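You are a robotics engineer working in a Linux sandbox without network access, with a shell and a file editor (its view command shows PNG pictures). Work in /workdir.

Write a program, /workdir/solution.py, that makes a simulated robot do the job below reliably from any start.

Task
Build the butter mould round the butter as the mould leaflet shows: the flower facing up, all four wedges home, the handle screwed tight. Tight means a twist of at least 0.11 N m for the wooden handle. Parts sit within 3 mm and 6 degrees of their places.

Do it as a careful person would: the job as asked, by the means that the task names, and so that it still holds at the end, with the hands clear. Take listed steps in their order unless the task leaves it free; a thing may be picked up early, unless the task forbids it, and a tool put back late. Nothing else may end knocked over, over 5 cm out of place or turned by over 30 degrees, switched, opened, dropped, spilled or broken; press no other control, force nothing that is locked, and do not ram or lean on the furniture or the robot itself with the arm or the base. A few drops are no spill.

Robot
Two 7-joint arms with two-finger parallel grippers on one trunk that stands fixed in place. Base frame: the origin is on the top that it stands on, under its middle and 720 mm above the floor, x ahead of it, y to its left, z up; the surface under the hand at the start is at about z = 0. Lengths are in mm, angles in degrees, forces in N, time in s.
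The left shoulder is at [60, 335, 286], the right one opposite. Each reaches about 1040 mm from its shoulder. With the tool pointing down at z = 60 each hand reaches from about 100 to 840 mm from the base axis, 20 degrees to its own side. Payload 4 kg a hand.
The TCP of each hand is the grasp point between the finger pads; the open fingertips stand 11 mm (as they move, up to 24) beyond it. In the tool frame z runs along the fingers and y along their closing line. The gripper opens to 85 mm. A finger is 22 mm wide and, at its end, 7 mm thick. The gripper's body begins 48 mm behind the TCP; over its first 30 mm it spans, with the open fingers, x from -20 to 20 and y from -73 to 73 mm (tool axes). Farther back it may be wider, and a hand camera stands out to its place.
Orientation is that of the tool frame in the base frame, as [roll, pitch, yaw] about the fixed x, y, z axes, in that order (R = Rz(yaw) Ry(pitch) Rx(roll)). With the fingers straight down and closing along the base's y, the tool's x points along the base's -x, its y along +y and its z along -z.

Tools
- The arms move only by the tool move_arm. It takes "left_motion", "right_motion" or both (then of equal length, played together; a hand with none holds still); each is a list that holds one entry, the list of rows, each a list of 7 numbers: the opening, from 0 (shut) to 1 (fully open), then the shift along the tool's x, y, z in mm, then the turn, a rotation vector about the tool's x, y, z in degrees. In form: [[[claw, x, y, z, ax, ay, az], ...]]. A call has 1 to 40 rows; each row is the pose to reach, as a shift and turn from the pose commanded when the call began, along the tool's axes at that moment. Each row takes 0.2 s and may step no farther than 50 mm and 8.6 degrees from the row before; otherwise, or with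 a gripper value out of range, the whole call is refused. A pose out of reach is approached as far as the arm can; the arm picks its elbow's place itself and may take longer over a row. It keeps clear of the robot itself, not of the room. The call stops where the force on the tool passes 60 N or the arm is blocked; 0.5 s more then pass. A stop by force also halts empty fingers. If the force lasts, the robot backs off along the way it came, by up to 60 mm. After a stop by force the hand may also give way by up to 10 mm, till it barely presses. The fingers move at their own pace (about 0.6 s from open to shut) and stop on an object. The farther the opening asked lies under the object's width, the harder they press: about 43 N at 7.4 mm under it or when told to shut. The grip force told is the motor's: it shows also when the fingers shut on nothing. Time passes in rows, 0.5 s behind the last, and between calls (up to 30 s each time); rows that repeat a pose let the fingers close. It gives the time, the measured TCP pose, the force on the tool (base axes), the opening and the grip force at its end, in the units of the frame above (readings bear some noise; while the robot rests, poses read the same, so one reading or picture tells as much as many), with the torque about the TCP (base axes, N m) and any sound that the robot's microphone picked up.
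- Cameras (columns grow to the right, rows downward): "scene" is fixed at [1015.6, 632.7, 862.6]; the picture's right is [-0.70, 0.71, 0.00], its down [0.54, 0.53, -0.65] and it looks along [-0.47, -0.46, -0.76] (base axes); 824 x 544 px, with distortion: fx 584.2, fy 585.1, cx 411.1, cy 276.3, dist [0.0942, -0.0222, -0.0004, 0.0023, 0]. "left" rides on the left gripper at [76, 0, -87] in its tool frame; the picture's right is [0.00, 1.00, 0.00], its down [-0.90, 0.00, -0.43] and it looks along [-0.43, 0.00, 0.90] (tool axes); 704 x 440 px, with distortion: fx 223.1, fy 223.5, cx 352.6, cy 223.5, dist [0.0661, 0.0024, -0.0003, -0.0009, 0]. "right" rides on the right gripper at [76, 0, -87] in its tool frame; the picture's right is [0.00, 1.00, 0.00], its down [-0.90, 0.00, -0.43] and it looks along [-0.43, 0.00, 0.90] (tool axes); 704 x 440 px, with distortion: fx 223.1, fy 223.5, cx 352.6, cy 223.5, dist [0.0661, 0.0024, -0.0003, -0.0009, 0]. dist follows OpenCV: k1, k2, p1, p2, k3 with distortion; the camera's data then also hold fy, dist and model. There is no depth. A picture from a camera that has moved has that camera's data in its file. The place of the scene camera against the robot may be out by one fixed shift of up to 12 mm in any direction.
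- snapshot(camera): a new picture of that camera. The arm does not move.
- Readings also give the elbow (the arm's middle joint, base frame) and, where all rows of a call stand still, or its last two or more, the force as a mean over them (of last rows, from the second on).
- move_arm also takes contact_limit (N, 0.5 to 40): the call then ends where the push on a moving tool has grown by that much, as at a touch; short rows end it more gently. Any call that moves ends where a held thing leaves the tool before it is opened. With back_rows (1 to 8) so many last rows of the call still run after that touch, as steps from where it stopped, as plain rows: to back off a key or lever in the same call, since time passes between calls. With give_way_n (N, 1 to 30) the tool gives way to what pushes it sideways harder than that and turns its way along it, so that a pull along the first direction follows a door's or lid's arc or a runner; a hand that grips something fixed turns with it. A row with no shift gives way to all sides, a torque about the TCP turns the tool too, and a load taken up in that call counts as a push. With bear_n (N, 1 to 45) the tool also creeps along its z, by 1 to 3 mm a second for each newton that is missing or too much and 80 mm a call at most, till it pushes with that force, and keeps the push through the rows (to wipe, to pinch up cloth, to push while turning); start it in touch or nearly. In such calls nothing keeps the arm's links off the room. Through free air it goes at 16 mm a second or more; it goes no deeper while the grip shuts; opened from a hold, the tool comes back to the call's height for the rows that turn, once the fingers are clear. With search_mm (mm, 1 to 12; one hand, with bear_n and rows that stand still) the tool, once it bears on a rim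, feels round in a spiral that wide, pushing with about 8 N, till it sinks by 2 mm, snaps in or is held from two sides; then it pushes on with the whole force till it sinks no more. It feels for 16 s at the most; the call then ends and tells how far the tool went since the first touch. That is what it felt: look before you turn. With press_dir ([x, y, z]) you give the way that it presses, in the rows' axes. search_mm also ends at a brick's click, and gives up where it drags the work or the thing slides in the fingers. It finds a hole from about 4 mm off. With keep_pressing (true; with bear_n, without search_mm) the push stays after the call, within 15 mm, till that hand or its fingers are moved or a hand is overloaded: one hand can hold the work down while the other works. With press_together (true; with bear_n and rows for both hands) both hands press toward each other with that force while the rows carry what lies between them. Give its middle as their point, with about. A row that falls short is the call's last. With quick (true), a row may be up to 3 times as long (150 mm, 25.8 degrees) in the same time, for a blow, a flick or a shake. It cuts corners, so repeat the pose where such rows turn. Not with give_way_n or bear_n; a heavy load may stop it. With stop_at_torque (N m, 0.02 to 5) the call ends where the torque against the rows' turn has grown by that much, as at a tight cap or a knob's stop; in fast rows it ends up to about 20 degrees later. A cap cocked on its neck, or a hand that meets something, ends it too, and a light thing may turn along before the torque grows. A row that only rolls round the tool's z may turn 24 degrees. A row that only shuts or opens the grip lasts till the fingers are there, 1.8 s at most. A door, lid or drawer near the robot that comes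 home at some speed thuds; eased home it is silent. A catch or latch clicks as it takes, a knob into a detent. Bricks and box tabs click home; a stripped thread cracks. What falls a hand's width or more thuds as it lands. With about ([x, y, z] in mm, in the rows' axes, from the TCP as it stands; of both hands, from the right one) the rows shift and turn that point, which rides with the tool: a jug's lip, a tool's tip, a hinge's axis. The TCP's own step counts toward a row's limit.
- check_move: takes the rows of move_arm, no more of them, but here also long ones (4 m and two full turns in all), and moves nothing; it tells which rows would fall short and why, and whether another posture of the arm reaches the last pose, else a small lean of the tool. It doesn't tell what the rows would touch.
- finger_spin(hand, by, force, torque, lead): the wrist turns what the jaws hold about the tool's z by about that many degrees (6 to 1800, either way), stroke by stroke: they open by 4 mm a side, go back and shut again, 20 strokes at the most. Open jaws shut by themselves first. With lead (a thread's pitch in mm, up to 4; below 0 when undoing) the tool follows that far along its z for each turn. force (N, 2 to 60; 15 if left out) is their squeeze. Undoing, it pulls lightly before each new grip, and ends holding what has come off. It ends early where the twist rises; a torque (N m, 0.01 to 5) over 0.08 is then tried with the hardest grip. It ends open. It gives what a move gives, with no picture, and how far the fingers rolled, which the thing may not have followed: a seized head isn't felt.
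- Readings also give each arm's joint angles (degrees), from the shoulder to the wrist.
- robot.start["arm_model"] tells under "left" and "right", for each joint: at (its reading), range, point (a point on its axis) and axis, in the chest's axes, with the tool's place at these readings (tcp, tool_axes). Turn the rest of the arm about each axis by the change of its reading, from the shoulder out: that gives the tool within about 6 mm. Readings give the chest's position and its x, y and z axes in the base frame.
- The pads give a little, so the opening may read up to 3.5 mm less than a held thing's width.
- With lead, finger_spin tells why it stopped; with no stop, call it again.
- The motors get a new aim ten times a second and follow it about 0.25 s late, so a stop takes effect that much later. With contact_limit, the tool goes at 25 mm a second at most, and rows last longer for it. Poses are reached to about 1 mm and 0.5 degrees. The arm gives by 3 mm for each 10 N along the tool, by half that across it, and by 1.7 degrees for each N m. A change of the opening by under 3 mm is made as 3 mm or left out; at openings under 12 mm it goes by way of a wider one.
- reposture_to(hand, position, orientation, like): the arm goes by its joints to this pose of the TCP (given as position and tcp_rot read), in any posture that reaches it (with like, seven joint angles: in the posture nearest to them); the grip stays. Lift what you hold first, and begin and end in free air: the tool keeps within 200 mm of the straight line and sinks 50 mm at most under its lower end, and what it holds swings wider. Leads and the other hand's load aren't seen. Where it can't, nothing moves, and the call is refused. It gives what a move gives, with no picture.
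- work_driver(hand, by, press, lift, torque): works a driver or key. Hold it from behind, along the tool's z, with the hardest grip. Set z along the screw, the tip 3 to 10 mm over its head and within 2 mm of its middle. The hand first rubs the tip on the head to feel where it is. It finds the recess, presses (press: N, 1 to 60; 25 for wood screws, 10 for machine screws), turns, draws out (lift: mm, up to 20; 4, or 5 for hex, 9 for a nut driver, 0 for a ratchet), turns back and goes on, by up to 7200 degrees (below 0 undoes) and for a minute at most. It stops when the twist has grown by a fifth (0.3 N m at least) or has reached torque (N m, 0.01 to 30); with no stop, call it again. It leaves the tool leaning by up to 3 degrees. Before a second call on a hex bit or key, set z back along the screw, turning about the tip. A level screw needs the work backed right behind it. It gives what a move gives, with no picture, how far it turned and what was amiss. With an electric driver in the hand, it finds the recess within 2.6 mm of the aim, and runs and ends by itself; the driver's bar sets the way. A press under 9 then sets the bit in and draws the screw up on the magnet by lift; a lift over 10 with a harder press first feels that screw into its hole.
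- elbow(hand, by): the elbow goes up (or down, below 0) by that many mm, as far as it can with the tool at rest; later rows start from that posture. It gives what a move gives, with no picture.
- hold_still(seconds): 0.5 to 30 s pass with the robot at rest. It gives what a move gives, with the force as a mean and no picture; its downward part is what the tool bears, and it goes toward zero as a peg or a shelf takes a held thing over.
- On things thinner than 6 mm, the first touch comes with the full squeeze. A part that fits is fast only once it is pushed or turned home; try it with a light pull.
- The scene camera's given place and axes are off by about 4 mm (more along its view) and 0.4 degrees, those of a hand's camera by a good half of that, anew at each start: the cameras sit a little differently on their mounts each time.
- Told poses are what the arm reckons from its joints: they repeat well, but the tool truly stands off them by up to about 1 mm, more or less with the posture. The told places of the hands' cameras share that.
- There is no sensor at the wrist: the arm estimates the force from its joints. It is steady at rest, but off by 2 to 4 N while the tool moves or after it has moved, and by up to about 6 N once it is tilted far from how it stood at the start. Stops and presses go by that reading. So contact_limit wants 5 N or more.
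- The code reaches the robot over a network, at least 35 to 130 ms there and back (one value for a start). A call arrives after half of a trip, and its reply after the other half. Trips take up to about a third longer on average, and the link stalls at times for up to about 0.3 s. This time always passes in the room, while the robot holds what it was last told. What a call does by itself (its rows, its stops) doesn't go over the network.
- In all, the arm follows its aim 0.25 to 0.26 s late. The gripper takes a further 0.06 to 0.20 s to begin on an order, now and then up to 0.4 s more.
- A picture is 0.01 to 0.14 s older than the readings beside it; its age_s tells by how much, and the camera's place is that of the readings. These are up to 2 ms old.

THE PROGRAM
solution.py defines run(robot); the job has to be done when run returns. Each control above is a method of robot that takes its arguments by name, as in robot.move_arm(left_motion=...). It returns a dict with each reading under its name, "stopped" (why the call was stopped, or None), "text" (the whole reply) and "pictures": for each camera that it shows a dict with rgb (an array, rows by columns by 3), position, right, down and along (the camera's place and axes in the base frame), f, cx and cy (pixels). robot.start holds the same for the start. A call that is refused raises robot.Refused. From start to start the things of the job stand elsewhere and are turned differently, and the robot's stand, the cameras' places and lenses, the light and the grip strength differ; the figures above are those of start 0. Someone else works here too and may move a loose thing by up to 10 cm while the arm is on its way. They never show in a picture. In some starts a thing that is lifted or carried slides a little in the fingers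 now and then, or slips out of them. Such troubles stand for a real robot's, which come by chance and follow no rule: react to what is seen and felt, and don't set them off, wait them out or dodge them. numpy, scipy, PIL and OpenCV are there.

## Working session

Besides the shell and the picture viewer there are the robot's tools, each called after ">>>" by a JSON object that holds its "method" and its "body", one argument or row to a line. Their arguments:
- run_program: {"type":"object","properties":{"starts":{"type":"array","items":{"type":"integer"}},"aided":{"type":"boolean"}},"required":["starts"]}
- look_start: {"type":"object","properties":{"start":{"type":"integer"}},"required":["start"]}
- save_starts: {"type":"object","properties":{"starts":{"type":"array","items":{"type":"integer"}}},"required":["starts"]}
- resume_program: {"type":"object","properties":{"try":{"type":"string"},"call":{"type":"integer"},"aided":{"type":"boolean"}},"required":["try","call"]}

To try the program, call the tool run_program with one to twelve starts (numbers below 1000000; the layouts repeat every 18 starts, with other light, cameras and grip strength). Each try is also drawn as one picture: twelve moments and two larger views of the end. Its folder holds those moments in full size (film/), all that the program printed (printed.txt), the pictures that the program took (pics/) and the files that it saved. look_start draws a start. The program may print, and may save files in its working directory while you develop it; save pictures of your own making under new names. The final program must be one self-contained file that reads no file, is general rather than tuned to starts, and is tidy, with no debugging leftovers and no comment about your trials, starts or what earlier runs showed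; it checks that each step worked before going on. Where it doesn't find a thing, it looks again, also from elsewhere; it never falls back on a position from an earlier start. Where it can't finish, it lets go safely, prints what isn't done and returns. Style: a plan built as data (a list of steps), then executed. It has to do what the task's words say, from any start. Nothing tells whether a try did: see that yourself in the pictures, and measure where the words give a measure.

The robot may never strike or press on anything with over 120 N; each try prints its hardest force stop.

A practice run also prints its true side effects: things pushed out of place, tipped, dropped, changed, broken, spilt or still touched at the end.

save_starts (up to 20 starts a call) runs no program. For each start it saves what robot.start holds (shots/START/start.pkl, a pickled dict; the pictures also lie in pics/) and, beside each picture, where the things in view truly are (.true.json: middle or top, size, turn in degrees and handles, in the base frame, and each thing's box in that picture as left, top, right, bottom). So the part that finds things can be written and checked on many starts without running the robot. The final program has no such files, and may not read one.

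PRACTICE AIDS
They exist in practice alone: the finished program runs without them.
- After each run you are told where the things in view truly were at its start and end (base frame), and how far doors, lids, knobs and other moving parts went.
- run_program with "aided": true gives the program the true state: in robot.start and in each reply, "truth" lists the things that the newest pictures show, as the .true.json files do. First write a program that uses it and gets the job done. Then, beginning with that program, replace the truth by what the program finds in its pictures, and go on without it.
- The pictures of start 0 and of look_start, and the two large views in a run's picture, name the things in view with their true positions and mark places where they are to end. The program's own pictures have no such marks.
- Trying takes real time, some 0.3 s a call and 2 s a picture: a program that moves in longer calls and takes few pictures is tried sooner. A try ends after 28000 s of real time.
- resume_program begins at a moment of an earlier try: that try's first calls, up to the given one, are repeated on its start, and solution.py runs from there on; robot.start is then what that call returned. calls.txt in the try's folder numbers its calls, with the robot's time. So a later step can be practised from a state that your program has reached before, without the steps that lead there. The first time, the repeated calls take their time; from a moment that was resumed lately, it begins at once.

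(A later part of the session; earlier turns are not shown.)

View /workdir/v/h.png

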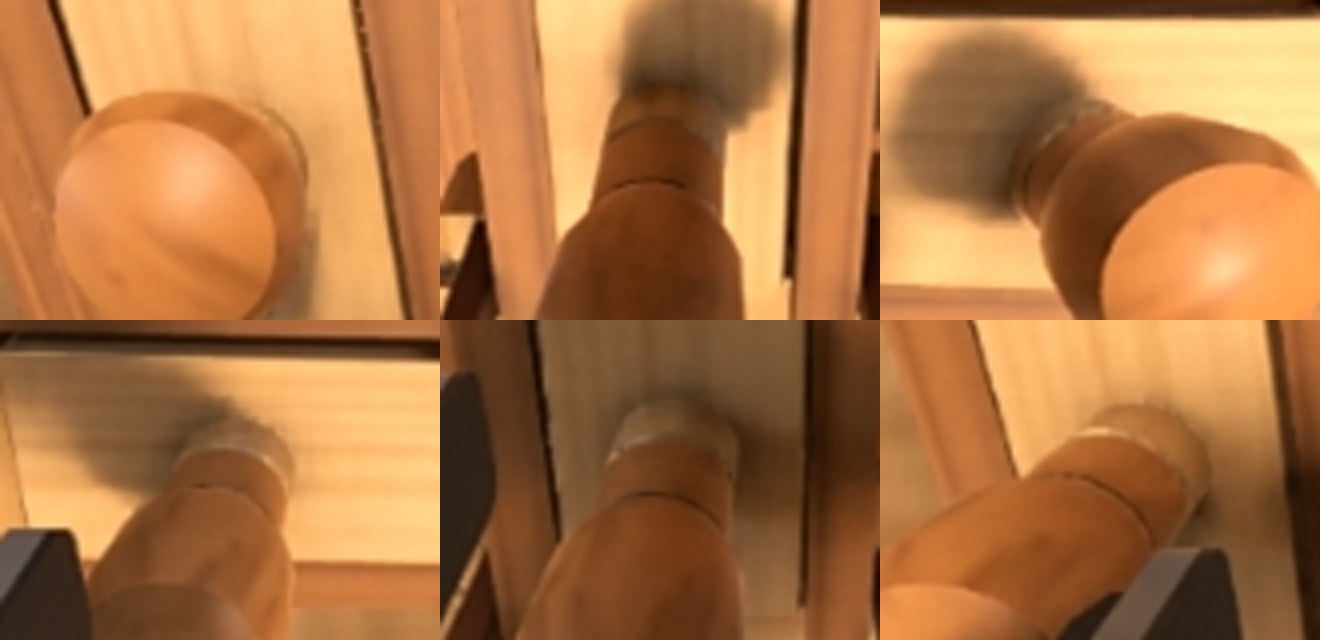

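```bash
cd /workdir && wc -l parts/*.py && cat build.sh && cat parts/a_geometry.py parts/c_arm.py
```

```text
  221 parts/a_geometry.py
  292 parts/b_vision.py
  138 parts/c_arm.py
  282 parts/d_bench.py
  142 parts/e_grips.py
  414 parts/f_work.py
   49 parts/g_plan.py
 1538 total
#!/bin/bash
# usage: build.sh '{"until":3}'
cd /workdir; echo "${1:-{\}}" > dev.json
cat parts/[a-z]_*.py dev_tail.py > solution.py; python3 -m py_compile solution.py && echo built
"""Builds the butter mould round the butter, with the left arm and its hand camera.

Things are found by matching their edges to models of their shapes. Poses are 4 x 4
matrices in the robot's base frame; lengths are in mm, angles in degrees.
"""
import functools
import itertools
from dataclasses import dataclass, field

import cv2
import numpy as np
from numpy.linalg import inv, norm
from scipy.spatial import ConvexHull
from scipy.spatial.transform import Rotation


# ---------------------------------------------------------------- poses

def frame(x=0.0, y=0.0, z=0.0, roll=0.0, pitch=0.0, yaw=0.0):
    pose = np.eye(4)
    pose[:3, :3] = Rotation.from_euler("xyz", [roll, pitch, yaw], degrees=True).as_matrix()
    pose[:3, 3] = x, y, z
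    return pose


def from_change(change):
    """The pose (or poses) for a shift and a rotation vector, given as six numbers."""
    change = np.asarray(change, float)
    pose = np.zeros(change.shape[:-1] + (4, 4))
    pose[..., :3, :3] = Rotation.from_rotvec(change[..., 3:], degrees=True).as_matrix()
    pose[..., :3, 3] = change[..., :3]
    pose[..., 3, 3] = 1
    return pose


def change_between(first, second):
    """The shift and rotation vector that lead from first to second, in first's axes."""
    step = inv(first) @ second
    return np.r_[step[:3, 3], Rotation.from_matrix(step[:3, :3]).as_rotvec(degrees=True)]


def carry(pose, points):
    return points @ pose[:3, :3].T + pose[:3, 3]


def raised(pose, height):
    return frame(z=height) @ pose


def unit(vectors):
    return vectors / np.maximum(norm(vectors, axis=-1, keepdims=True), 1e-9)


def wrapped(angle):
    return (angle + 180) % 360 - 180


def bearing(vector):
    return np.degrees(np.arctan2(vector[1], vector[0]))


def angle_between(first, second):
    return np.degrees(np.arccos(np.clip(unit(first) @ unit(second), -1, 1)))


UP = np.array([0.0, 0.0, 1.0])
HALF_TURN = frame(yaw=180)


# ---------------------------------------------------------------- shapes

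def box(xs, ys, zs):
    return np.array(list(itertools.product(xs, ys, zs)), float)


def both(half):
    return (-half, half)


def ring(radius, z, count=24, x=0.0, y=0.0):
    angles = np.arange(count) * 2 * np.pi / count
    return np.c_[x + radius * np.cos(angles), y + radius * np.sin(angles), np.full(count, z)]


def lathe(*profile):
    return np.vstack([ring(radius, z) for radius, z in profile])


def rounded_box(half_x, half_y, height, radius):
    ball = np.vstack([ring(radius * np.cos(a), radius * np.sin(a), 16)
                      for a in np.radians(np.arange(-90, 91, 22.5))]).round(6)
    corners = np.where(ball > 0, [half_x - radius, half_y - radius, height - radius],
                       [radius - half_x, radius - half_y, radius])
    return np.vstack([(corners + ball) * [i, j, 1] for i in (-1, 1) for j in (-1, 1)])


def rectangle(xs, ys, z):
    return np.array([[xs[0], ys[0], z], [xs[1], ys[0], z], [xs[1], ys[1], z], [xs[0], ys[1], z]], float)


class Shape:
    """Convex pieces with outlines drawn on them, cut into short stretches of edge."""

    def __init__(self, pieces, marks=(), colour=None, spacing=4.0):
        self.colour = colour
        self.pieces, edges = [], []
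        for points in pieces:
            hull = ConvexHull(points)
            self.pieces.append(np.unique(hull.equations.round(5), axis=0))
            for i, j in zip(*np.nonzero(hull.neighbors > np.arange(len(hull.neighbors))[:, None])):
                normals = hull.equations[[i, hull.neighbors[i, j]], :3]
                bend = angle_between(*normals)
                if bend > 0.5:
                    edges.append((*points[np.delete(hull.simplices[i], j)], *normals, bend > 50))
        for outline in marks:
            edges += [(a, b, UP, UP, True) for a, b in zip(outline, np.roll(outline, -1, 0))]
        stretches = []
        for a, b, first, second, sharp in edges:
            count = max(1, round(norm(b - a) / spacing))
            stretches += [(a + (b - a) * (k + 0.5) / count, (b - a) / count, first, second, sharp)
                          for k in range(count) if norm(b - a) > 1.2]
        self.points, self.spans, self.normal_a, self.normal_b, self.sharp = map(np.array, zip(*stretches))
        corners = np.vstack(pieces)
        self.corners = corners[ConvexHull(corners).vertices]
        self.middle = (corners.min(0) + corners.max(0)) / 2
        self.radius = norm(corners - self.middle, axis=1).max()

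    def entry(self, starts, ways, margin=0.0):
        """The share of each way at which it enters the shape (grown by margin); inf if never."""
        nearest = np.full(len(starts), np.inf)
        for planes in self.pieces:
            height = starts @ planes[:, :3].T + planes[:, 3] - margin
            rate = ways @ planes[:, :3].T
            crossing = -height / np.where(abs(rate) < 1e-9, 1e-9, rate)
            enters = np.where(rate <= -1e-9, crossing, 0).max(1).clip(0)
            leaves = np.where(rate > -1e-9, crossing, 1).min(1).clip(max=1)
            nearest = np.where(enters < leaves, np.minimum(nearest, enters), nearest)
        return nearest

    def distance(self, points):
        """About how far each point lies outside the shape."""
        return np.min([(points @ p[:, :3].T + p[:, 3]).max(1) for p in self.pieces], axis=0)

    def outline(self, eye):
        """Indices of the stretches that show as edges from a point in the shape's own frame."""
        ways = eye - self.points
        turning = (ways * self.normal_a).sum(1) * (ways * self.normal_b).sum(1) < 0
        chosen = np.flatnonzero(self.sharp | turning)
        return chosen[np.isinf(self.entry(self.points[chosen], ways[chosen], -0.2))]


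# Colours: redness, yellowness and brightness against the table's, each with its spread.
PALE = ((-0.03, 0.03, 0.25), (0.12, 0.14, 0.45))
RUDDY = ((0.14, 0.13, -0.05), (0.05, 0.16, 0.45))
DARK = ((0.05, -0.20, -0.72), (0.12, 0.20, 0.28))
YELLOW = ((-0.14, 0.16, 0.42), (0.08, 0.14, 0.35))
ANY = ((0.0, 0.0, 0.0), (9.0, 9.0, 9.0))
WHITE = ((-0.16, -0.28, 0.35), (0.08, 0.09, 0.40))


def flower_marks(z):
    petals = [ring(3.9, z, 8, x, y) for x, y, _ in ring(11.4, 0, 8)]
    leaves = [[(19.7, 0), (31, 3.6), (43, 0), (31, -3.6)],
              [(19.7, 0), (30.3, 13.7), (44, 15.6)], [(19.7, 0), (30.3, -13.7), (44, -15.6)]]
    return [ring(4.5, z, 8), *petals,
            *(np.array([(s * x, y, z) for x, y in leaf]) for leaf in leaves for s in (-1, 1))]


def tenon(s):
    return np.vstack([box((s * 27, s * 63), both(8), (26.5, 50.5)), box((s * 67,), both(5.5), (29, 48))])


def window(x, y):
    return rectangle((x - 9.2, x + 9.2), (19.3, 45.7), y)[:, [0, 2, 1]]


RAIL_HOLES = [(105, y) for y in (-69, -23, 23, 69)]

# Each shape stands on z = 0 as it does in the mould, and is gripped across its y.
SHAPES = {
    "base": Shape([box(both(90), both(100), (0, 30))],
                  [rectangle(both(28.8), (y - 8.8, y + 8.8), 30) for y in both(60)], RUDDY),
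    "end": Shape([box(both(28), both(8), (0, 71)), tenon(-1), tenon(1)],
                 [rectangle((x - 5.8, x + 5.8), both(4), 50.5) for x in both(50)], PALE),
    "side": Shape([box(both(88), both(8), (0, 65))],
                  [window(x, y) for x in both(60) for y in both(8)], RUDDY),
    "plate": Shape([box(both(50.8), both(26.8), (0, 16))], flower_marks(16), PALE),
    "butter": Shape([rounded_box(49.7, 26, 38, 3)], [], YELLOW),
    "lid": Shape([box(both(50.8), both(26.9), (0, 14.6)), lathe((13, 13), (13, 28.3)),
                  lathe((5, 27), (5, 39.8), (3.1, 42.8))], [ring(3.1, 42.8, 8)], PALE),
    "wedge": Shape([box(both(4.7), both(7.7), (30, 69.7)),
                    np.vstack([box(both(4.8), both(3.4), (6, 31)), box(both(1.5), both(3.2), (0,))])],
                   [], DARK, 3.0),
    "handle": Shape([lathe((13, 0), (13, 16.5)),
                     lathe((13, 15.6), (16.9, 24), (17.9, 33), (17.5, 42), (15, 48.5), (6.5, 52))],
                    [ring(5.2, 0, 10), ring(15, 48.5)], RUDDY),
    "rack": Shape([box(both(125), both(125), (0, 10)), box((93, 117), both(90), (9, 42))],
                  [ring(6, 42, 8, x, y) for x, y in RAIL_HOLES], ANY, 8.0),
    "board": Shape([box(both(110), both(125), (0, 10))], [], ANY, 8.0),
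    "leaflet": Shape([np.vstack([box((92, 97), both(210), (0,)), box((-49,), both(210), (265,))])], [], WHITE, 12.0),
}


def fingertip(opening):
    """How far the fingertips stand beyond the TCP at this opening."""
    return np.sqrt(57.15 ** 2 - (opening / 2 - 4.9) ** 2) - 32.6


@functools.cache
def gripper_shape(opening):
    """The gripper with its camera and wrist, in the tool frame."""
    half, tip = opening / 2, fingertip(opening)
    finger = [box(both(11), (half, half + 7), (tip - 37.5, tip)),
              np.vstack([box(both(7.5), (half + 3, half + 11), (tip - 4,)),
                         box(both(7.5), (half + 3, half + 16), (tip - 18, tip - 40))]),
              np.vstack([box(both(13), (half, half + 18), (tip - 36,)), box(both(10), (half + 35,), (tip - 44, tip - 56)),
                         box(both(20), (half,), (tip - 52,)), box(both(20), (6,), (-75,)),
                         box(both(14), (68,), (-62, -78))])]
    body = [lathe((22, -48), (41, -70), (41, -100)), lathe((57, -97), (57, -330)),
            box((40, 104), both(26), (-125, -96)), box((0, 90), both(48), (-200, -140))]
    return Shape([piece * [1, s, 1] for piece in finger for s in (-1, 1)] + body, spacing=7.0)


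# ---------------------------------------------------------------- the arm

SHOULDER = np.array([60.0, 335.0, 286.0])
UPPER_ARM, FOREARM, HAND = 420.8, 314.4, 309.5
FULL_OPENING = 85.0


class Setback(Exception):
    """Something did not go as planned; thing is the one whose place is now in doubt."""

    def __init__(self, message, thing=None):
        super().__init__(message)
        self.thing = thing


def downward(x, y, z, heading=0.0, lean=0.0):
    """The tool with its fingers down and its camera toward heading; lean tips the fingers that way."""
    return frame(x, y, z, roll=180, pitch=-lean, yaw=heading)


def heading_of(tool):
    return wrapped(bearing(tool[:3, 1]) + 90)


def plumb(tool):
    return downward(*tool[:3, 3], heading_of(tool))


def wrist_angle(tool):
    """Where the last joint stands while the hand hangs plumb at this place and heading."""
    return wrapped(bearing(tool[:3, 3] - SHOULDER) - heading_of(tool))


def raised_elbow(tool):
    """The elbow and the wrist, from the shoulder, with the elbow as high as it can be."""
    wrist = tool[:3, 3] - HAND * tool[:3, 2] - SHOULDER
    way = unit(wrist)
    along = min((UPPER_ARM ** 2 - FOREARM ** 2 + wrist @ wrist) / (2 * norm(wrist)), UPPER_ARM)
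    return along * way + np.sqrt(UPPER_ARM ** 2 - along ** 2) * unit(UP - way * way[2]), wrist


def strain(tool):
    """How awkward a pose of the tool is for the arm; inf if a joint or the camera would be in trouble."""
    lean, turn = angle_between(tool[:3, 2], -UP), abs(wrist_angle(tool))
    if lean > 57 or tool[2, 0] < -0.66 or turn > 155:
        return np.inf
    elbow, wrist = raised_elbow(tool)
    hinge, bend = np.cross(wrist - elbow, tool[:3, 2]), angle_between(wrist - elbow, tool[:3, 2])
    if (min(norm(wrist), norm(wrist - 70 * tool[:3, 2])) < 256 or norm(wrist) > 725 or bend > 108
            or angle_between(hinge, np.cross(UP, wrist)) > 75 or angle_between(hinge, -tool[:3, 1]) > 158):
        return np.inf
    return (lean / 30) ** 2 + turn / 100 + (15 / bend) ** 2


def between(start, end, stride):
    """Poses from start to end, eased at both ends; the wrist turns the way that stays within its range."""
    first, last = (bearing(pose[:3, 3] - SHOULDER) - wrist_angle(pose) for pose in (start, end))
    leaning = frame(yaw=-first) @ start
    turn = np.r_[0, 0, 0, change_between(leaning, frame(yaw=-last) @ end)[3:]]
    shift = end[:3, 3] - start[:3, 3]
    count = int(max(norm(shift) / stride, (abs(last - first) + norm(turn)) / 7.5)) + 1
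    paces = np.r_[0.5, np.ones(count - 1), 0.5] if count > 1 else np.ones(1)
    poses = []
    for share in np.cumsum(paces) / paces.sum():
        poses.append(frame(yaw=first + share * (last - first)) @ leaning @ from_change(share * turn))
        poses[-1][:3, 3] = start[:3, 3] + share * shift
    return poses


class Hand:
    """The left arm with its gripper and camera."""

    def __init__(self, robot):
        self.robot, self.opening, self.camera_error = robot, FULL_OPENING, np.eye(4)
        self.note(robot.start)

    def note(self, reply):
        self.pose = self.aim = frame(*reply["left_position"], *reply["left_tcp_rot"])
        self.width, self.squeeze = reply["left_gripper_width"], reply["left_grasp_force"]
        self.elbow, self.stopped = reply["left_elbow"], reply.get("stopped")
        return reply

    def call(self, control, **arguments):
        try:
            return self.note(control(**arguments))
        except self.robot.Refused as refusal:
            raise Setback(f"a call was refused: {refusal}") from refusal

    def send(self, changes, **options):
        """Sends rows, and keeps track of the commanded pose from which the next ones will count."""
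        aim = self.aim @ from_change(changes[-1])
        rows = [[self.opening / FULL_OPENING, *map(float, change)] for change in changes]
        self.call(self.robot.move_arm, left_motion=[rows], **options)
        error = change_between(aim, self.pose)
        if not self.stopped and norm(error) < 4:
            self.aim = aim @ from_change(error * 0.3 * np.any(changes))

    def make_ready(self):
        """Parks the right hand beside the work and brings the left wrist toward the middle of its range."""
        start = self.robot.start
        right = frame(*start["right_position"], *start["right_tcp_rot"])
        parking = np.r_[carry(inv(right), np.array([450.0, -420.0, 300.0])), 0, 0, 0]
        unwinding = np.r_[0, 0, 0, 0, 0, -0.4 * start["left_joint angles"][6]]
        shares = np.linspace(0, 1, 14)[1:]
        self.send(np.outer(shares, unwinding), right_motion=[[[1.0, *map(float, s * parking)] for s in shares]])

    def move(self, *legs, **options):
        """Follows legs of (pose, mm a row) and comes to rest; returns whether nothing stopped it."""
        poses = []
        for goal, stride in legs:
            poses += between(poses[-1] if poses else self.aim, goal, stride)
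        while poses:
            changes = []
            while poses and len(changes) < 39 and (not changes or norm(changes[-1][3:]) < 160):
                changes.append(change_between(self.aim, poses.pop(0)))
            self.send(changes + changes[-1:], **options)
            if self.stopped:
                return False
        return True

    def raise_elbow(self):
        """Keeps the upper arm well above the table; turns of the hand make the elbow sag."""
        sag = float(SHOULDER[2] + raised_elbow(self.pose)[0][2] - self.elbow[2])
        if sag > 15:
            self.call(self.robot.elbow, hand="left", by=sag - 2)

    def set_opening(self, opening):
        self.opening = float(np.clip(opening, 0, FULL_OPENING))
        self.send(np.zeros((1, 6)))

    def holds_something(self):
        return self.width > 3 and self.squeeze > 0.7

    def look(self):
        picture = self.robot.snapshot(camera="left")["pictures"]["left"]
        return View(picture, self.pose, told_camera(picture) @ self.camera_error, gripper_shape(self.width))
```

```bash
cd /workdir && cat parts/f_work.py parts/g_plan.py
```

```text
# ---------------------------------------------------------------- handling the parts

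FAST, STEADY, SLOW, CREEP = 38.0, 22.0, 5.0, 1.5       # mm a row

# Places of the hand to look from: x, y, z and heading over the table, or round a spot.
SURVEY = [(480, 580, 230, 90), (500, 380, 230, 90), (510, 170, 230, 90), (510, -30, 220, 90),
          (510, -60, 200, 0), (560, 200, 220, 0), (580, 480, 220, 0), (400, 560, 230, 0)]
ROUND_THE_BASE = [(0, 0, 200, 0), (0, 0, 135, 90), (0, 0, 135, 0), (0, 0, 135, -90)]
ROUND_A_SPOT = [(20, 60, 170, 90), (-30, 60, 170, 0), (30, -40, 170, 0), (-30, -50, 170, -90)]
SHIFTS = [(0, 0), (45, 50), (-40, -45), (-35, 50), (45, -45)]
NUDGES = [(0, 0), (0.5, 0.4), (-0.5, -0.4)]
SOFT_SQUEEZE = 2.3          # how far under the butter's width the fingers are asked to shut
TWIST = 0.15                # N m
MOST_SURVEYS, MOST_SETBACKS = 7, 16


class Worker:
    def __init__(self, robot, plan):
        self.hand, self.bench, self.plan = Hand(robot), Bench(), plan
        self.base = next(thing for thing in self.bench.lost if thing.kind == "base")
        self.held = self.grip = self.taken_from = None      # grip is the held thing's pose in the tool's frame
        self.surveys = self.setbacks = 0

    # ---- getting about

    def clearance(self, tool, opening, floor=0.0):
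        solids = [(gripper_shape(round(opening)), tool)] + ([(self.held.shape, tool @ self.grip)] if self.held else [])
        return min(min(self.bench.clearance(shape, pose, self.held), carry(pose, shape.corners)[:, 2].min() - floor)
                   for shape, pose in solids)

    def go(self, *legs, touch=None):
        """Moves the hand and what it holds; with touch it ends at a push of so many N. Returns whether it got there."""
        hand, thing, width = self.hand, self.held, self.hand.width
        arrived = hand.move(*legs, **({"contact_limit": touch} if touch else {}))
        if thing:
            thing.pose = hand.pose @ self.grip
            if hand.width < width - 3 or not hand.holds_something():
                raise Setback(f"the {thing.kind} has slipped", thing)
        if not (arrived or touch or "left the tool" in hand.stopped):
            raise Setback(f"the arm was {hand.stopped}", thing)
        return arrived

    def bring(self, *legs, touch=None):
        """Like go, with poses of the held thing."""
        return self.go(*((pose @ inv(self.grip), stride) for pose, stride in legs), touch=touch)

    def travel(self, goal):
        """Goes up, across and down to the goal by the lowest way that is clear; the hand turns while it hangs plumb."""
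        hand = self.hand
        for _ in range(3):
            start, opening = hand.aim, max(hand.width, hand.opening)
            floor = 30 * (norm(start[:2, 3] - goal[:2, 3]) > 90)
            for height in np.arange(min(start[2, 3], goal[2, 3]), 420, 8):
                across = [raised(pose, max(0, height - pose[2, 3])) for pose in (start, goal)]
                if abs(wrist_angle(start) - wrist_angle(goal)) > 15:
                    across[1:1] = map(plumb, list(across))
                poses = [across[0], *(pose for ends in itertools.pairwise(across) for pose in between(*ends, 25))]
                if all(self.clearance(pose, opening, floor) > 14 for pose in poses[::-1]):
                    break
            stops = [pose for pose, after in itertools.pairwise([*across, goal])
                     if min(norm(change_between(pose, other)) for other in (start, after)) > 3] + [goal]
            if self.go(*((pose, STEADY if self.held else FAST) for pose in stops)):
                return

    def look_from(self, pose):
        while self.clearance(pose, self.hand.opening) < 15:
            pose = raised(pose, 8)
        self.travel(pose)
        self.hand.raise_elbow()
        return self.hand.look()

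    def look_round(self, places, x=0.0, y=0.0):
        return [self.look_from(frame(x, y) @ downward(*place)) for place in places]

    # ---- finding things

    def survey(self):
        """Looks over the whole table for what is missing, each time from other places and more thoroughly."""
        hand, bench = self.hand, self.bench
        hand.opening = FULL_OPENING
        views = self.look_round(SURVEY, *SHIFTS[self.surveys % len(SHIFTS)])
        self.surveys += 1
        if bench.table_colour is None:
            views += self.calibrate(views)
        bench.take_stock(views)
        if self.surveys > 1:
            bench.hunt(views, WORK_AREA, self.hints(), TILTS if self.surveys > 3 else ())

    def calibrate(self, views):
        """Finds the base, and from close views of it how the camera sits on the hand; returns one of those views."""
        hand, shape = self.hand, self.base.shape
        colour = np.median(np.vstack([hues(view.image[::8, ::8])[view.free[::8, ::8] > 0.9] for view in views]), 0)
        for _, pose in Map(shape, views, WORK_AREA, colour).candidates(resting(shape), np.arange(-90, 90, 2), 3):
            close = self.look_round(ROUND_THE_BASE, *pose[:2, 3])
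            found, error = calibrate(pose, close)
            trace("calibrated", found, change_between(np.eye(4), error))
            if found.quality > 0.6:
                hand.camera_error, self.bench.table_colour = error, colour
                self.bench.place(self.base, found.pose)
                for view in views:
                    view.camera = told_camera(view.picture) @ error
                return close[-1:]
        raise Setback("the base has not been found")

    def hints(self):
        """Where the lost things were last, and the seats that they may have got into."""
        return {kind: [thing.pose for thing in self.bench.lost if thing.kind == kind]
                + [self.seat_of(step) for step in self.open_steps() if step.kind == kind] for kind in self.bench.lost_kinds()}

    def look_again(self, spot, doubtful=None):
        """Looks round a spot, checks what stands there and searches it for what has gone."""
        bench, area = self.bench, around(spot, 140)
        self.hand.opening = FULL_OPENING
        views = self.look_round(ROUND_A_SPOT, *(spot[:2] + 0.4 * np.array(SHIFTS[self.setbacks % len(SHIFTS)])))
        if doubtful:
            bench.lose(doubtful)
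            bench.hunt(views, area, self.hints())
        if bench.review(views, area):
            bench.hunt(views, area, self.hints())

    # ---- picking up and putting down

    def fetch(self, thing, step):
        """Picks a part up to fit it; one that lies fallen or hemmed in is first set upright in the open."""
        for _ in range(6):
            grip, place, is_seat = self.approach(thing, step)
            self.taken_from = thing.pose
            self.grasp(thing, grip)
            self.lift()
            if is_seat:
                self.grip = self.grip @ inv(place) @ self.seat_of(step)
                return
            self.set_down(place)
        raise Setback(f"the {thing.kind} could not be set upright", thing)

    def approach(self, thing, step):
        """Plans a grip and brings the fingers before the thing, looking at it from two places."""
        for _ in range(3):
            grip, *rest = GripPlanner(self.bench, thing, self.seat_of(step)).plan()
            tool, self.hand.opening = thing.pose @ grip.tool, grip.opening
            back = frame(z=carry(inv(grip.tool), thing.shape.corners)[:, 2].min() - fingertip(grip.width) - 20)
            beside = downward(*thing.middle[:2], (tool @ back)[2, 3] + 25, heading_of(tool)) @ frame(-55, 35)
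            views = [self.look_from(beside), self.look_from(tool @ back)]
            found = self.bench.refit(thing, views, SHOVE)
            trace("inspect", thing, found, views)
            if found.quality + found.latest < 0.95:
                raise Setback(f"the {thing.kind} is not where it was", thing)
            self.bench.place(thing, found.pose)
            if norm(change_between(tool, thing.pose @ grip.tool) / [4, 4, 4, 8, 8, 8]) < 1:
                break
        self.go((thing.pose @ grip.tool @ back, STEADY))
        return grip, *rest

    def grasp(self, thing, grip):
        """Goes in along the fingers and shuts them."""
        hand, tool = self.hand, thing.pose @ grip.tool
        self.go((tool, SLOW), touch=8)
        if norm(change_between(tool, hand.pose)) > 4.5:
            raise Setback(f"the fingers did not get to the {thing.kind}", thing)
        if thing.kind == "butter":
            self.shut_softly(grip.width)
        else:
            hand.set_opening(0)
        if not -4 < hand.width - grip.width < 2:
            raise Setback(f"the fingers missed the {thing.kind}", thing)
        self.held = thing
        self.grip = inv(tool @ from_change(change_between(tool, hand.pose) * [1, 0, 1, 0, 1, 0])) @ thing.pose

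    def shut_softly(self, width):
        """Shuts the fingers anew, a little farther each time, till they hold with a few N."""
        hand, opening = self.hand, width - SOFT_SQUEEZE
        for _ in range(6):
            hand.set_opening(opening)
            hand.send(np.zeros((2, 6)))
            if hand.squeeze > 2.0:
                return
            opening -= 0.1 if hand.squeeze > 1.0 else 0.5
            hand.set_opening(width + 6)

    def lift(self):
        """Raises the held thing; one that has fallen under something is first drawn out sideways."""
        start, opening = self.hand.aim, self.hand.width
        least = min(self.clearance(start, opening), 0) - 2

        def is_open(free):
            return all(self.clearance(pose, opening) > least for pose in between(start, free, 6) + between(free, raised(free, 48), 8))

        if self.held.posture != self.held.habit.posture and not is_open(start):
            ways = (frame(*shift) @ start for reach in (15, 30, 50) for shift in ring(reach, 2, 8))
            self.go((next(filter(is_open, ways), start), SLOW))
        self.go((raised(self.hand.aim, 14), 8))

    def set_down(self, pose):
        """Lowers the held thing till it rests; if something is in the way, it goes back where it came from."""
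        thing = self.held
        for pose in (pose, self.taken_from):
            self.travel(raised(pose, 42) @ inv(self.grip))
            view, depth = self.hand.look(), 0
            self.see_held(view)
            if thing.kind == "wedge" and pose[2, 2] > 0.9:
                pose, depth = self.see_rack(view) @ pose, 30
            self.bring((raised(pose, depth + 4), SLOW), (raised(pose, depth - 4), CREEP), (raised(pose, -4), 3), touch=6)
            if thing.middle[2] < carry(pose, thing.shape.middle)[2] + 6 + depth / 2:
                break
        self.let_go()
        thing.move_to(pose)

    def let_go(self, room=14, back=40):
        hand, self.held = self.hand, None
        hand.set_opening(hand.width + room)
        self.go((hand.aim @ frame(z=-back), 15))

    def free_the_hand(self):
        """Puts down what is held, in the open or where it came from, and draws the fingers back."""
        hand, thing = self.hand, self.held
        hand.send(np.zeros((2, 6)))
        if thing and hand.holds_something() and self.taken_from is not None:
            rest = min((resting(thing.shape, *thing.posture) @ turn for turn in (np.eye(4), HALF_TURN)),
                       key=lambda rest: norm(rest[2, :3] - thing.pose[2, :3]))
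            places = itertools.islice(self.bench.free_places(thing, rest), 12)
            self.set_down(min(places, key=lambda place: strain(place @ inv(self.grip)), default=self.taken_from))
        else:
            self.let_go(8 * (hand.squeeze > 0.7))

    # ---- looking at the work

    def see_held(self, view):
        """Updates how the held thing sits in the fingers, as it may have slid; returns whether it was made out."""
        thing, pose = self.held, view.tool @ self.grip
        pivot, others = view.tool @ frame(z=fingertip(self.hand.width) - 10), self.bench.solids(thing)
        found = fit(thing.shape, pose, (0.5, 0.3, 0.6, 0.2, 0.3, 0.4), [view], others, pivot)
        slid = fit(thing.shape, pose, (3, 0.5, 3, 0.5, 3, 2), [view], others, pivot, (8, 0, 13, 0, 12, 0))
        trace("held", thing, found, [view], slid.quality, change_between(pivot, slid.pose @ inv(pose) @ pivot))
        if slid.quality > found.quality + 0.06:
            found = slid
        if found.quality > 0.4:
            self.grip, thing.pose = inv(view.tool) @ found.pose, found.pose
        return found.quality > 0.4

    def see_mould(self, view, kind):
        """Updates the places of the base and of the fitted parts of one kind."""
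        bench, base = self.bench, self.base
        found = fit(base.shape, base.pose, (2, 2, 0.2, 0.03, 0.03, 1), [view], bench.solids(base))
        trace("base", base, found, [view])
        if found.quality < 0.45:
            raise Setback("the base is not where it was", base)
        bench.place(base, found.pose)
        for thing in bench.of_kind(kind):
            if thing.seated:
                found = fit(thing.shape, thing.pose, (0.3, 0.3, 0.1, 0.1, 0.1, 0.3), [view], bench.solids(thing))
                trace("base:host", thing, found, [view], change_between(thing.pose, found.pose))
                if found.quality > 0.55:
                    thing.pose = found.pose

    def see_rack(self, view):
        """Updates the place of the rack; returns how it has moved."""
        rack, = self.bench.of_kind("rack")
        before, found = rack.pose, self.bench.refit(rack, [view], (4, 4, 0, 0, 0, 2))
        trace("rack", rack, found, [view])
        rack.pose = found.pose if found.quality > rack.habit.sure else before
        return rack.pose @ inv(before)

    def seat_of(self, step):
        """Where a part belongs; it shares the play of the ends in their slots, or that of the lid."""
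        seat = self.base.pose @ step.seat
        hosts = [thing for thing in self.bench.of_kind(step.host) if thing.seated]
        weights = np.array([1 / norm(host.middle[:2] - seat[:2, 3]).clip(1) ** 4 for host in hosts])
        for host, weight in zip(hosts, weights / weights.sum()):
            seat[:2, 3] += weight * (host.pose - self.base.pose @ host.seated.seat)[:2, 3]
        return seat

    def is_near_seat(self, thing, step, limits=(3, 3, 3)):
        """Whether a part is within limits of its seat, along the seat's axes, and turned by under 6 degrees."""
        there = inv(self.seat_of(step)) @ thing.pose
        square = thing.kind == "handle" or abs(there[0, 1]) < 0.1
        return (abs(there[:3, 3]) < limits).all() and there[2, 2] > 0.995 and square

    def line_up(self, step, far, near):
        """Brings the held part before its seat, looking from the far place and then from the near one."""
        self.travel(self.seat_of(step) @ far @ inv(self.grip))
        for _ in range(4):
            view = self.hand.look()
            if not self.see_held(view):
                raise Setback(f"the {step.name} does not sit in the fingers as it should", self.held)
            self.see_mould(view, step.host)
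            goal = self.seat_of(step) @ near
            if norm(change_between(goal, self.held.pose)) < 2:
                break
            self.bring((goal, SLOW), touch=8)
        return self.seat_of(step)

    def confirm(self, thing, step):
        """Looks whether a part sits in its seat, from a second and a third place if one does not tell."""
        seat, views = self.seat_of(step), []
        heading = np.clip(heading_of(self.hand.aim), -100, 100)
        for shift in ((-45, 35), (-30, -45), (10, 10)):
            height = carry(seat, thing.shape.corners)[:, 2].max() + 40
            views.append(self.look_from(downward(*seat[:2, 3], height, heading) @ frame(*shift)))
            found = fit(thing.shape, seat, (2, 2, 1.5, 1, 1, 2), views, self.bench.solids(thing))
            trace("confirm", thing, found, views, change_between(seat, found.pose))
            if found.quality > max(thing.habit.sure, 0.55 - 0.05 * len(views)) and self.is_near_seat(Thing(thing.kind, found.pose), step):
                thing.pose, thing.seated = found.pose, step
                return
        raise Setback(f"the {step.name} does not sit in its place", thing)

    # ---- the ways in which parts are fitted

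    def sink(self, step):
        """Lowers the held part into its seat, feeling for anything in its way."""
        for nudge in NUDGES:
            seat = self.line_up(step, frame(z=step.entry + 28), frame(z=step.entry + 4)) @ frame(*nudge)
            self.bring((raised(seat, step.entry + 2), 2), (raised(seat, step.entry - 4), CREEP),
                       (raised(seat, min(step.entry - 4, 3)), SLOW), (raised(seat, -1), CREEP), touch=6)
            trace("down", change_between(seat, self.held.pose))
            if self.held.pose[2, 3] - seat[2, 3] < step.play[2] - 1:
                return
            self.bring((raised(seat, step.entry + 8), SLOW))
        raise Setback(f"the {step.name} does not go into its place")

    def release(self, thing, step):
        if self.held:
            self.let_go()

    def hang_on_tenons(self, step):
        """Stands the held side on the base and slides it onto the tenons, as far as the fingers leave room."""
        out = np.sign(step.seat[0, 3])
        for along, up in NUDGES:
            seat = self.line_up(step, frame(y=out * 52, z=18), frame(y=out * 44, z=4))
            self.bring((seat @ frame(y=out * 44, z=-4), CREEP), touch=5)
            trace("touched", change_between(seat, self.held.pose))
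            self.grip = inv(self.hand.pose) @ raised(self.held.pose, seat[2, 3] - self.held.pose[2, 3])
            self.bring(*((seat @ frame(along, out * distance, 0.7 + up), stride)
                         for distance, stride in ((41, CREEP), (33, CREEP), (20, 3))), touch=9)
            trace("slid", change_between(seat, self.held.pose))
            if abs(change_between(seat, self.held.pose)[1]) < 29:
                return self.let_go(7, 32)
            self.bring((seat @ frame(y=out * 46, z=0.7), SLOW))
        raise Setback(f"the {step.name} does not go onto the tenons")

    def push_home(self, side, step):
        """Takes a side by its top edge and pushes it against the ends."""
        out, seat = np.sign(step.seat[0, 3]), self.seat_of(step)
        side.pose = seat @ frame(y=(inv(seat) @ side.pose)[1, 3])
        self.hand.opening = SIDE_TOP_GRIP.opening
        self.travel(raised(side.pose @ SIDE_TOP_GRIP.tool, 24))
        self.taken_from = None
        self.grasp(side, SIDE_TOP_GRIP)
        for push in (6, 9, 12):
            self.bring((seat @ frame(y=-out * 0.7, z=0.4), 2.5), touch=push)
            trace("home", change_between(seat, side.pose))
            if out * change_between(seat, side.pose)[1] < 1:
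                break
        self.let_go(7, 30)

    def screw_tight(self, handle, step):
        hand = self.hand
        if not self.held:
            grip, upright = USUAL_GRIPS["handle"][0], frame(*handle.pose[:3, 3])
            hand.opening = grip.opening
            self.travel(raised(upright @ grip.tool, 48))
            self.go((upright @ grip.tool, SLOW), touch=8)
        self.held = None
        for _ in range(4):
            reply = hand.call(hand.robot.finger_spin, hand="left", by=1080, lead=2, torque=TWIST)
            hand.opening = hand.width
            trace("spun", reply["text"][-300:], list(reply).__str__())
            if "twist" in reply["text"]:
                return self.let_go(6, 45)
        raise Setback("the handle does not get tight", handle)

    # ---- working through the plan

    def open_steps(self):
        return [step for step in self.plan if not any(thing.seated is step for thing in self.bench.things)]

    def part_for(self, step):
        """The loose part that is to go in next; the table is surveyed while something is missing."""
        bench = self.bench
        for _ in range(2):
            needed = {"base", step.kind} & set(bench.lost_kinds())
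            if bench.lost and self.surveys < (MOST_SURVEYS if needed else 2):
                self.survey()
        loose = [thing for thing in bench.of_kind(step.kind) if not thing.seated]
        if not loose or self.base in bench.lost:
            raise Setback(f"the {step.name} has not been found")
        return min(loose, key=lambda thing: norm(thing.middle - self.seat_of(step)[:3, 3]))

    def perform(self, step):
        thing = self.part_for(step)
        if not self.is_near_seat(thing, step, step.play):
            self.fetch(thing, step)
            step.begin(self, step)
        step.finish(self, thing, step)
        self.confirm(thing, step)
        if not self.open_steps():
            self.look_again(self.base.middle)

    def recover(self, setback):
        """Frees the hand, and looks again at what a setback has put in doubt."""
        doubtful, spot = setback.thing, self.hand.pose[:3, 3]
        self.free_the_hand()
        self.look_again(doubtful.middle if doubtful else spot, doubtful)

    def withdraw(self):
        """Puts down whatever is held and takes the hand away from the work."""
        try:
            if self.held:
                self.free_the_hand()
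            self.travel(downward(480, 430, 280))
        except Setback as setback:
            print(f"Setback: {setback}.")
            self.hand.set_opening(FULL_OPENING)


# ---------------------------------------------------------------- the plan

@dataclass(eq=False)
class Step:
    name: str
    kind: str
    seat: np.ndarray                    # in the frame of the base
    entry: float = 0                    # how far above its seat the part first meets others
    begin: object = Worker.sink
    finish: object = Worker.release
    play: tuple = (3, 3, 3)             # how far from its seat the part is once begun
    host: str = "end"                   # the kind of part whose play the seat shares


PLAN = [
    Step("left end", "end", frame(0, 60, 24), 6, host=None),
    Step("right end", "end", frame(0, -60, 24), 6, host=None),
    Step("flower plate", "plate", frame(0, 0, 30, yaw=-90), 65),
    Step("butter", "butter", frame(0, 0, 46, yaw=-90), 49),
    Step("far side", "side", frame(36, 0, 30, yaw=-90), 0, Worker.hang_on_tenons, Worker.push_home, (3, 38, 3)),
    Step("near side", "side", frame(-36, 0, 30, yaw=-90), 0, Worker.hang_on_tenons, Worker.push_home, (3, 38, 3)),
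    Step("far left wedge", "wedge", frame(50, 60, 44.5), 30),
    Step("far right wedge", "wedge", frame(50, -60, 44.5), 30),
    Step("near left wedge", "wedge", frame(-50, 60, 44.5), 30),
    Step("near right wedge", "wedge", frame(-50, -60, 44.5), 30),
    Step("lid", "lid", frame(0, 0, 84, yaw=-90), 11),
    Step("handle", "handle", frame(0, 0, 112), 15, finish=Worker.screw_tight, play=(3, 3, 12), host="lid"),
]


def run(robot):
    worker, setback = Worker(robot, PLAN), None
    worker.hand.make_ready()
    while worker.open_steps() and worker.setbacks < MOST_SETBACKS:
        try:
            if setback:
                worker.recover(setback)
                setback = None
            else:
                worker.perform(worker.open_steps()[0])
        except Setback as trouble:
            print(f"Setback: {trouble}.")
            setback = trouble
            worker.setbacks += 1
    worker.withdraw()
    left = [step.name for step in worker.open_steps()]
    print(f"Not done: {', '.join(left)}." if left else "The mould is built.")
```

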